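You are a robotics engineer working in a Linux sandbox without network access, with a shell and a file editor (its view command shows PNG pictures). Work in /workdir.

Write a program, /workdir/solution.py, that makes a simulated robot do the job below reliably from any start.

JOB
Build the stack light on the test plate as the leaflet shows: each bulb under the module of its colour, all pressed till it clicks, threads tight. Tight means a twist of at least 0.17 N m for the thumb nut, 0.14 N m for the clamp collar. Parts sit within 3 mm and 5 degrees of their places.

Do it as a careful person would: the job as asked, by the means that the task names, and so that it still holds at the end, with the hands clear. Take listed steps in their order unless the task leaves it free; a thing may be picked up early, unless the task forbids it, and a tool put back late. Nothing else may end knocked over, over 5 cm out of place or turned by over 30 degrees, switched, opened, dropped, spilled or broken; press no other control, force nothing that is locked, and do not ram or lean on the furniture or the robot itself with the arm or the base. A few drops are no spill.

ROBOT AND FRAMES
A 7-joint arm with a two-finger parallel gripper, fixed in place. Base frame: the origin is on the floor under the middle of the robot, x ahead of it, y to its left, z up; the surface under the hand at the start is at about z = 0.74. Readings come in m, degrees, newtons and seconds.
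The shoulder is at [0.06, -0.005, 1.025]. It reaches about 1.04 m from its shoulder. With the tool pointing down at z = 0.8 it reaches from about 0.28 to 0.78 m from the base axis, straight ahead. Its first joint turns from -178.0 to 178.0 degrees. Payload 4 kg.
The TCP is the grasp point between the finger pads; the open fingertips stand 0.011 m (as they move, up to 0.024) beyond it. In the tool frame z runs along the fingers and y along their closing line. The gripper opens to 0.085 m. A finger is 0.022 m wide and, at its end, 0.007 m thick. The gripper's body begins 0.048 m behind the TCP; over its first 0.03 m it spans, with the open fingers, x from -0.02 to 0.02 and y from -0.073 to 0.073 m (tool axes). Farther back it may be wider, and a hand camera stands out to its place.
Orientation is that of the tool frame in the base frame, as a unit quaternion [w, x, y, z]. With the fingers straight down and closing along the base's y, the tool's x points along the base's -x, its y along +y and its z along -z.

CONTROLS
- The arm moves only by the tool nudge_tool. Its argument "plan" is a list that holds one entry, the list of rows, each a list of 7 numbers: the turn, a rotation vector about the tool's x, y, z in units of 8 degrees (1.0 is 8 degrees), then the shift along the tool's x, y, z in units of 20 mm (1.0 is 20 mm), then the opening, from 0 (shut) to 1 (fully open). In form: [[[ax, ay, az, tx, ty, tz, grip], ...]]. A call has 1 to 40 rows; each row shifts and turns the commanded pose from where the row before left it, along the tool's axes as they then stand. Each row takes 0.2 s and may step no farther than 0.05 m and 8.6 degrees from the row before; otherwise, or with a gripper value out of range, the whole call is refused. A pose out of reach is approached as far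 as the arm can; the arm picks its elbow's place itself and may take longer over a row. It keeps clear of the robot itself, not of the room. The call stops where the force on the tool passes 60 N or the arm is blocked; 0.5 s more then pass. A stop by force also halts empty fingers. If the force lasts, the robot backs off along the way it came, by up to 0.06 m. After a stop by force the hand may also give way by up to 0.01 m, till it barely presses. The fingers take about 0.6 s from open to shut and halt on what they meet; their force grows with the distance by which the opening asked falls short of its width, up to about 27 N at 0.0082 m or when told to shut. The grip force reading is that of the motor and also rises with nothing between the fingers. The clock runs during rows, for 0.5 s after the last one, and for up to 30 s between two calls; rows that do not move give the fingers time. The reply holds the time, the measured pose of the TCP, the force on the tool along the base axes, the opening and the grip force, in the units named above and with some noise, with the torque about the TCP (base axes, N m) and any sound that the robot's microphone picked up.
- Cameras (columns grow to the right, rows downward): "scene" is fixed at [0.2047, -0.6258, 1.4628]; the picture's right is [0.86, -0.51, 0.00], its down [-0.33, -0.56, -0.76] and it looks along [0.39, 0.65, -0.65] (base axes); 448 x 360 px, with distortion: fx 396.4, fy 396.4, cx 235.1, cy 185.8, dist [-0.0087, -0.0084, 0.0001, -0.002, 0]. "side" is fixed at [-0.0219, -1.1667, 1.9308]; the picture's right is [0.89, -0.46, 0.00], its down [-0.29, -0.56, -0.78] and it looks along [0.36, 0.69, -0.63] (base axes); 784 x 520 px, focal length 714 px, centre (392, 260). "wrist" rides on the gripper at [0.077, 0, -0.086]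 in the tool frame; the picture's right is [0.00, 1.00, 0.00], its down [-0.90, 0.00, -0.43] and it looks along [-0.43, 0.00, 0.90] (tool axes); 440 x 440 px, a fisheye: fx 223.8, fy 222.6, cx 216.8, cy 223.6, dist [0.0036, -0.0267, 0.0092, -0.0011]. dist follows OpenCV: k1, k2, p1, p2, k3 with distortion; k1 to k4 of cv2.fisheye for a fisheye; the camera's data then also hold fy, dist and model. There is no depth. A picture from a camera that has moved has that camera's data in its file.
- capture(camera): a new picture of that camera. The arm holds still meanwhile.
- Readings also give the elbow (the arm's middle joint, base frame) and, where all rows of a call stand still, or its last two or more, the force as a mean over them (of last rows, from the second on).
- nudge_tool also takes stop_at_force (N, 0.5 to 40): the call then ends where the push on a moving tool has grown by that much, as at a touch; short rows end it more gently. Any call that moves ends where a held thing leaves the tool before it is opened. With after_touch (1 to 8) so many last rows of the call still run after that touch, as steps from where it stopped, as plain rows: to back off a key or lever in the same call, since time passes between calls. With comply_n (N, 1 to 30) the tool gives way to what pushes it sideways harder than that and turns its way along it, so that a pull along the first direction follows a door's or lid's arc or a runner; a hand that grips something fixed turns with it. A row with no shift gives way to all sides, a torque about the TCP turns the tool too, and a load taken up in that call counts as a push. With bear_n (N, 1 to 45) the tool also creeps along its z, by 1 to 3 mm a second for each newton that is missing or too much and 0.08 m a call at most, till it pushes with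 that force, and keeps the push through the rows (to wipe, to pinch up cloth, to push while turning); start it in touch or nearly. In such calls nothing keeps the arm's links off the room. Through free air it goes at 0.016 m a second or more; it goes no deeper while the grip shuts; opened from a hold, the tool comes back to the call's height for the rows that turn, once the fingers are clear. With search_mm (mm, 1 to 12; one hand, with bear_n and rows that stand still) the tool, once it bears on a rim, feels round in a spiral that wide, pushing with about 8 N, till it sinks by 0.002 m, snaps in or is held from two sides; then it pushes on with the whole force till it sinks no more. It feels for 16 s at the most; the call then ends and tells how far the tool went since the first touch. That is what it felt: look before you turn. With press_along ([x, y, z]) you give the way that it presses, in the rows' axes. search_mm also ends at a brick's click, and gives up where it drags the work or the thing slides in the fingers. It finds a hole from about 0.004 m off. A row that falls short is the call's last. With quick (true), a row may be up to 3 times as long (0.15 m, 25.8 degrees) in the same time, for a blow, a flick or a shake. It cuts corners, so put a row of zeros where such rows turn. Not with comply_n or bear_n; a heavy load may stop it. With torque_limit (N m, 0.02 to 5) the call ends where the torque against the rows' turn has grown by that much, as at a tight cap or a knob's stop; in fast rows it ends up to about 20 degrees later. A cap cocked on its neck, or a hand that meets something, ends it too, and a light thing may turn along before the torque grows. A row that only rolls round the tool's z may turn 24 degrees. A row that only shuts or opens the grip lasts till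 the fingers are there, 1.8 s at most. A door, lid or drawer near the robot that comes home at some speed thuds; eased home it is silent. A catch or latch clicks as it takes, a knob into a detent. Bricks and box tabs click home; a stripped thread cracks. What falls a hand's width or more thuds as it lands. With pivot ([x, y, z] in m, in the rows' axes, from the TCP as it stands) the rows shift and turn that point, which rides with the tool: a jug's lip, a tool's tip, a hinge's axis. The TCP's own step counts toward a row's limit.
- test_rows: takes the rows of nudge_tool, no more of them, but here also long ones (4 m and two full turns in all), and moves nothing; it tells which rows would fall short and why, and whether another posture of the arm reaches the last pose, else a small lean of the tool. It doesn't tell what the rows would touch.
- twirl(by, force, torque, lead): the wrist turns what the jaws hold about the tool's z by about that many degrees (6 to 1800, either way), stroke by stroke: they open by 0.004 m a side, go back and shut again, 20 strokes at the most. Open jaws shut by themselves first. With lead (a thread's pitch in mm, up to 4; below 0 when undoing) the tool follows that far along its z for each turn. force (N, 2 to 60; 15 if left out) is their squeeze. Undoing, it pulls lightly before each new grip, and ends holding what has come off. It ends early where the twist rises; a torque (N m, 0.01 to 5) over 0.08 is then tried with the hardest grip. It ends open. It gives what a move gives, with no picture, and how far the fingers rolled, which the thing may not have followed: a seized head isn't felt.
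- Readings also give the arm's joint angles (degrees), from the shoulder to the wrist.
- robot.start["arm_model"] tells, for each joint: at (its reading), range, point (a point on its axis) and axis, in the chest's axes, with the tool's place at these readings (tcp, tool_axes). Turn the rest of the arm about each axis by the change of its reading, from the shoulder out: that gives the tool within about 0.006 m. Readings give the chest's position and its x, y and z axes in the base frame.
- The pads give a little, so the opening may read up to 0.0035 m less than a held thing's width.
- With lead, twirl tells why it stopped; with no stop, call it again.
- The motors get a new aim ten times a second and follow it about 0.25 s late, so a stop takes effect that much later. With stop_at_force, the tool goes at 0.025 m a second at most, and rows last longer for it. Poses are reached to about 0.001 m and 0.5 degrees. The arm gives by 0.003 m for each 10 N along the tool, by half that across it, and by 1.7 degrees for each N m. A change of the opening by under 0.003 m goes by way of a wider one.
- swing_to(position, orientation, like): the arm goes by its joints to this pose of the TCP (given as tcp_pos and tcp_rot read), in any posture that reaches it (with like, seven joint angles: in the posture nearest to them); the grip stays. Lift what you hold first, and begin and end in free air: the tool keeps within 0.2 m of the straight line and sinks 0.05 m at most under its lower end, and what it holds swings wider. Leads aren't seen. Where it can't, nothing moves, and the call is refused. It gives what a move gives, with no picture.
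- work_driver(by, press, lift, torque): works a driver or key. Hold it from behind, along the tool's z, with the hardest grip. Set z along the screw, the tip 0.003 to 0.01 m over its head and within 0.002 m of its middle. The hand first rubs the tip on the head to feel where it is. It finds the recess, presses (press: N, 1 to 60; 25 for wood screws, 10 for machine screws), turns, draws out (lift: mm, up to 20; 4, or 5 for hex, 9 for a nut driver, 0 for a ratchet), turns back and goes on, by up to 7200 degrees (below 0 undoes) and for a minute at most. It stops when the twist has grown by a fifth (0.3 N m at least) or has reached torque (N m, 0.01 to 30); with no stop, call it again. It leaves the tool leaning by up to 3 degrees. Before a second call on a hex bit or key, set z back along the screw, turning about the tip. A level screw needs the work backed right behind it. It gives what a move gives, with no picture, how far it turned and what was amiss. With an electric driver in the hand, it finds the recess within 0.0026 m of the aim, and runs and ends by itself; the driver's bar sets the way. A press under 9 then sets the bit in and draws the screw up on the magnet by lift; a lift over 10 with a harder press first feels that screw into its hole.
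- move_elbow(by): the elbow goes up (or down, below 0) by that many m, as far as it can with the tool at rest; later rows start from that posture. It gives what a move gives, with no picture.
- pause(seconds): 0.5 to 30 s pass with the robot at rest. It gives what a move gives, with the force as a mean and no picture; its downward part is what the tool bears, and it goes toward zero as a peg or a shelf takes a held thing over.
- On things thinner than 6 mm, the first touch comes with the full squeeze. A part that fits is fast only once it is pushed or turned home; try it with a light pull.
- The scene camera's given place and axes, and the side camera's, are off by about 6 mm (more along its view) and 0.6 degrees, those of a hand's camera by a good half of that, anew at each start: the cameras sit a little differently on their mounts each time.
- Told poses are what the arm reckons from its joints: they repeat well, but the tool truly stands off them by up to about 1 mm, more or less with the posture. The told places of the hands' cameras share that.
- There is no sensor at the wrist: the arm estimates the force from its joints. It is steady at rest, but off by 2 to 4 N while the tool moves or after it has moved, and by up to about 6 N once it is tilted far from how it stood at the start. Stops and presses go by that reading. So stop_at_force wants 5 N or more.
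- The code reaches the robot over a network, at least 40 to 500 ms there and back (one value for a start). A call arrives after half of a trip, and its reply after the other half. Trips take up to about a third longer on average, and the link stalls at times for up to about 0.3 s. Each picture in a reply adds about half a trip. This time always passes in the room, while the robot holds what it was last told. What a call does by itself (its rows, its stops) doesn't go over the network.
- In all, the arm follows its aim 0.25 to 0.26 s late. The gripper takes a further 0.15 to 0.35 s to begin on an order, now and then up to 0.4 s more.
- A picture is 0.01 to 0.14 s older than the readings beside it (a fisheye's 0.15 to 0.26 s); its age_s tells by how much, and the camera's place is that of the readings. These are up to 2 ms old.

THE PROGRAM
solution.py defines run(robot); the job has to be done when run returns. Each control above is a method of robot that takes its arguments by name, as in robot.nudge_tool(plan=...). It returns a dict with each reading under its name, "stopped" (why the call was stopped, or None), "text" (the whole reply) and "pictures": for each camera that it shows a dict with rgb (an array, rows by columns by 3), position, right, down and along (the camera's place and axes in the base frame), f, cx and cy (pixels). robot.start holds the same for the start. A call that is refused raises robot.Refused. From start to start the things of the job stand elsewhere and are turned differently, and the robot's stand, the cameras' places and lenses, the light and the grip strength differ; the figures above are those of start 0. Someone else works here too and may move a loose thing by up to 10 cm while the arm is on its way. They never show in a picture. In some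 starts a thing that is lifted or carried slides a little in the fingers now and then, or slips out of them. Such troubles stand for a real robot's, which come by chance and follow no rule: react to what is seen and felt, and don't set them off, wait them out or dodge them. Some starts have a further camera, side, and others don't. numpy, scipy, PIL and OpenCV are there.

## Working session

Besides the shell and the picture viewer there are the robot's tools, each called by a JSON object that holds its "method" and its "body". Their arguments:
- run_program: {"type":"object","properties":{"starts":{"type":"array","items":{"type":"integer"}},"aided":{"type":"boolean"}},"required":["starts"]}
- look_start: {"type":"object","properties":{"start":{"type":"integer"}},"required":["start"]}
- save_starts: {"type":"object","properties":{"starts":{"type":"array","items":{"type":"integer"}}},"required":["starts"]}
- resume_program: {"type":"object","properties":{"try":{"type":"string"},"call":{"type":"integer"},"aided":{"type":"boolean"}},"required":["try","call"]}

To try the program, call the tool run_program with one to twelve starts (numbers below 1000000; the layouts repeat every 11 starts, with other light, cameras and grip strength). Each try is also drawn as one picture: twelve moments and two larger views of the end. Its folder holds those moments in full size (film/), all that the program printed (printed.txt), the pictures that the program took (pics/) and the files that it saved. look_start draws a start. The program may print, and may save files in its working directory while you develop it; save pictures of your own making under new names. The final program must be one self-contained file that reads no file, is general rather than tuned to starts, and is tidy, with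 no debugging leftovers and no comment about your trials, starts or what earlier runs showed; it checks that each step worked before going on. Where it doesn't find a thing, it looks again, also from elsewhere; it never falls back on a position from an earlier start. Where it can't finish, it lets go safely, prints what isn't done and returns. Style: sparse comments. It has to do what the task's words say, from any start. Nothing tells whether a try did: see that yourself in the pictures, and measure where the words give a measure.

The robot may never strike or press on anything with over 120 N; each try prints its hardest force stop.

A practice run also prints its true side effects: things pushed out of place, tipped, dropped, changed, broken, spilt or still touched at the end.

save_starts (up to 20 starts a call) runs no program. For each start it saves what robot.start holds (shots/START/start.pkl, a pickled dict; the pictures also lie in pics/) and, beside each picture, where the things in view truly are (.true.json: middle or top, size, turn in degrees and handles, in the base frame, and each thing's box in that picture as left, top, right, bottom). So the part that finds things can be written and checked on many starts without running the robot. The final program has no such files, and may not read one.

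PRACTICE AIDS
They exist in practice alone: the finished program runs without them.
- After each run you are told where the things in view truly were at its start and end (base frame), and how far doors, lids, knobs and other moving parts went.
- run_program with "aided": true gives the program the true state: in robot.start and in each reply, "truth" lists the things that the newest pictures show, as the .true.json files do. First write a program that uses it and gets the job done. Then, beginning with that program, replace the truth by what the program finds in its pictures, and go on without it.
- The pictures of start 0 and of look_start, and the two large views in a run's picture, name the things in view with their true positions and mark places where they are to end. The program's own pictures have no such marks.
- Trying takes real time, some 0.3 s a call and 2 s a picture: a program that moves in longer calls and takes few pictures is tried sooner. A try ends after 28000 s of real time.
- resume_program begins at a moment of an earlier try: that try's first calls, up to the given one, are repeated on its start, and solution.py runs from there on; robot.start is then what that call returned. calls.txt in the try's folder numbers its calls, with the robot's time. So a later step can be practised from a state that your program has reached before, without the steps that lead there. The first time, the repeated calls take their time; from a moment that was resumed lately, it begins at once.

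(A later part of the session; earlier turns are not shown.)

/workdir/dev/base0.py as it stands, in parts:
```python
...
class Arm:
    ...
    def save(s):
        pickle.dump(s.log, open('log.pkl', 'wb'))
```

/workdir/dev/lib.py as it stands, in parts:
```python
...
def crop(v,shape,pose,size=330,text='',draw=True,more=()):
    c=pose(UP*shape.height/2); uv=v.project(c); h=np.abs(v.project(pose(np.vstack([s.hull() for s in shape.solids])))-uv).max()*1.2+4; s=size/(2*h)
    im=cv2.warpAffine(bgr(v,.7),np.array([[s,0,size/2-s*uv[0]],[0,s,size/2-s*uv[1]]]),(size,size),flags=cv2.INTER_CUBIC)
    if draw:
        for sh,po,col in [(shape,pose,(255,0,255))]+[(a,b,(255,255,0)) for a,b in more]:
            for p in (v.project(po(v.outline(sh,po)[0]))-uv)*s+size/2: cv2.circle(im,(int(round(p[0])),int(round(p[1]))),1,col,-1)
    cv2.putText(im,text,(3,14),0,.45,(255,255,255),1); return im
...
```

View /workdir/runs/037_start2316/film.png

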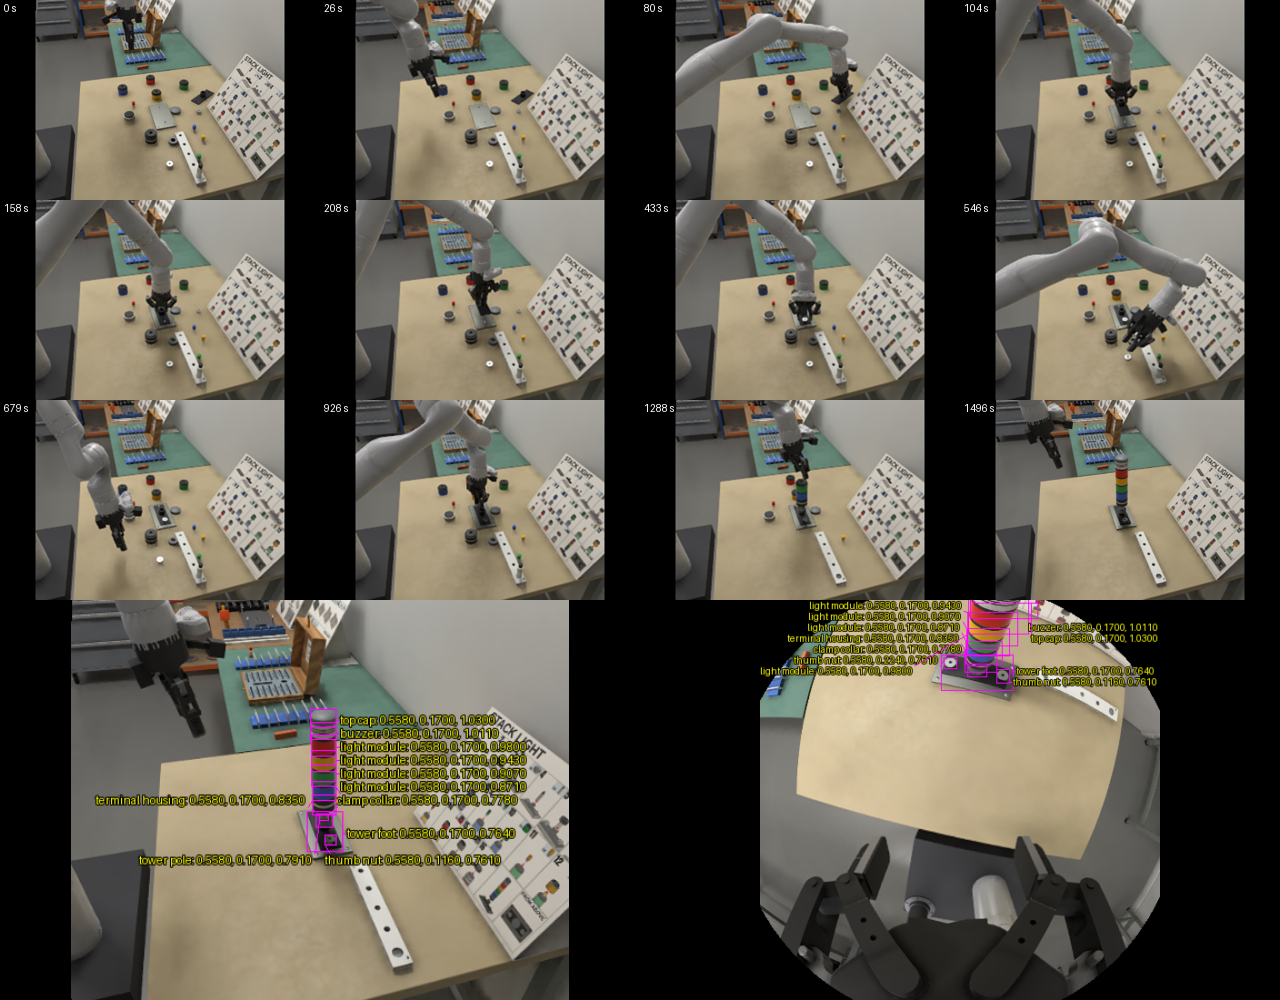

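```bash
cd /workdir && python3 -c "
from PIL import Image, ImageDraw
import glob
ds=sorted(glob.glob('runs/037_*'))
W,H=480,380
M=Image.new('RGB',(W*4,H*3))
for i,d in enumerate(ds):
    im=Image.open(sorted(glob.glob(d+'/film/*'))[-1]).convert('RGB').crop((80,10,560,390))
    ImageDraw.Draw(im).text((4,4),d[-4:],fill=(255,255,0))
    M.paste(im,((i%4)*W,(i//4)*H))
M.save('/tmp/ends037.png')
"; grep -n "#" solution.py | head -60; grep -n "open(\|truth\|imwrite\|pickle" solution.py | head
```

```text
20:# ---------------------------------------------------------------- geometry
92:# ---------------------------------------------------------------- shapes
94:# How well each kind of surface agrees with each label that a pixel can get.
316:# The width to grip; the heights on the part of the fingertips and of the middle of its side; its seat's height
317:# on the part that carries it; and how far above that seat it meets that part, and where the fit gets close.
381:# ---------------------------------------------------------------- pictures
639:# ---------------------------------------------------------------- the bench
1042:# ---------------------------------------------------------------- the arm
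1179:# ---------------------------------------------------------------- planning
1406:# ---------------------------------------------------------------- the job
1424:    # -- moving and looking
1474:    # -- finding things
1552:    # -- picking up and setting down
1646:    # -- assembling
```

View /tmp/ends037.png

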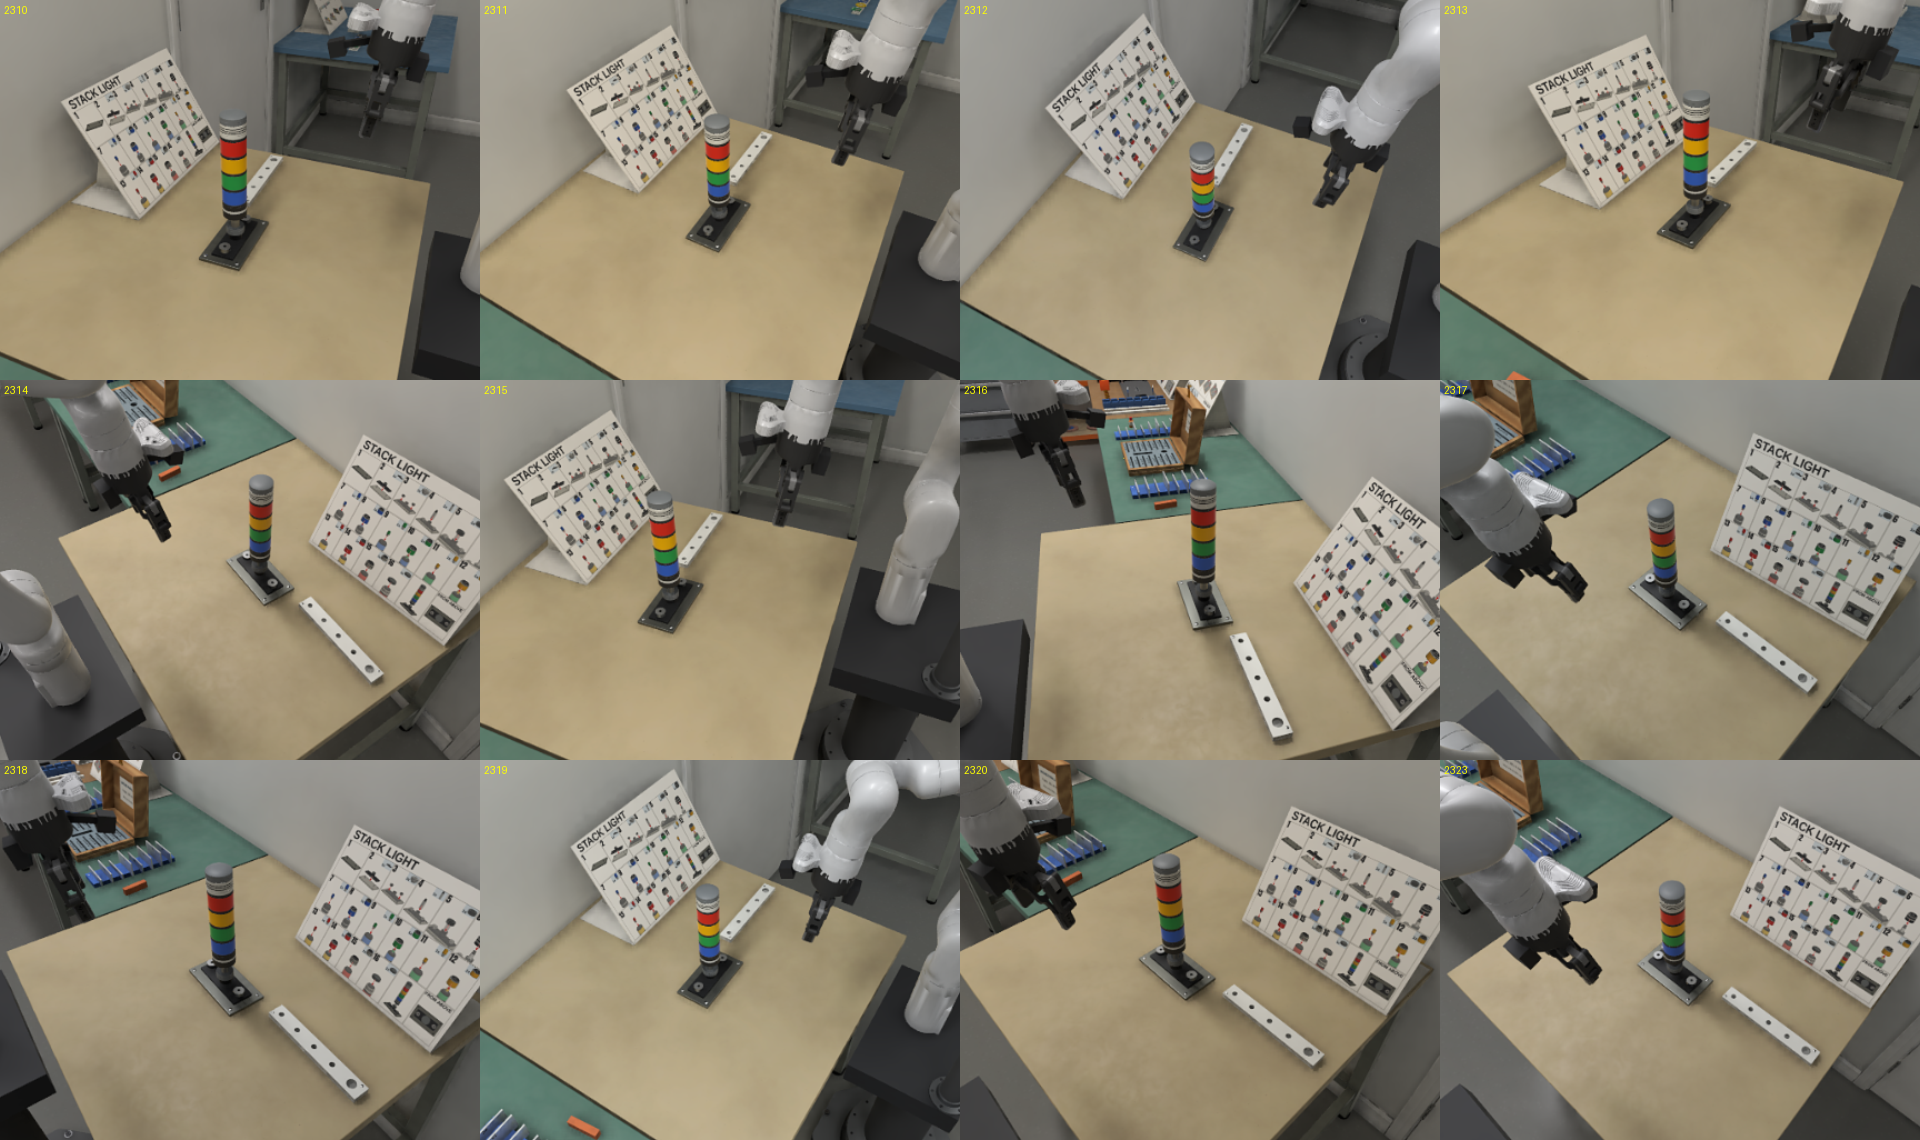

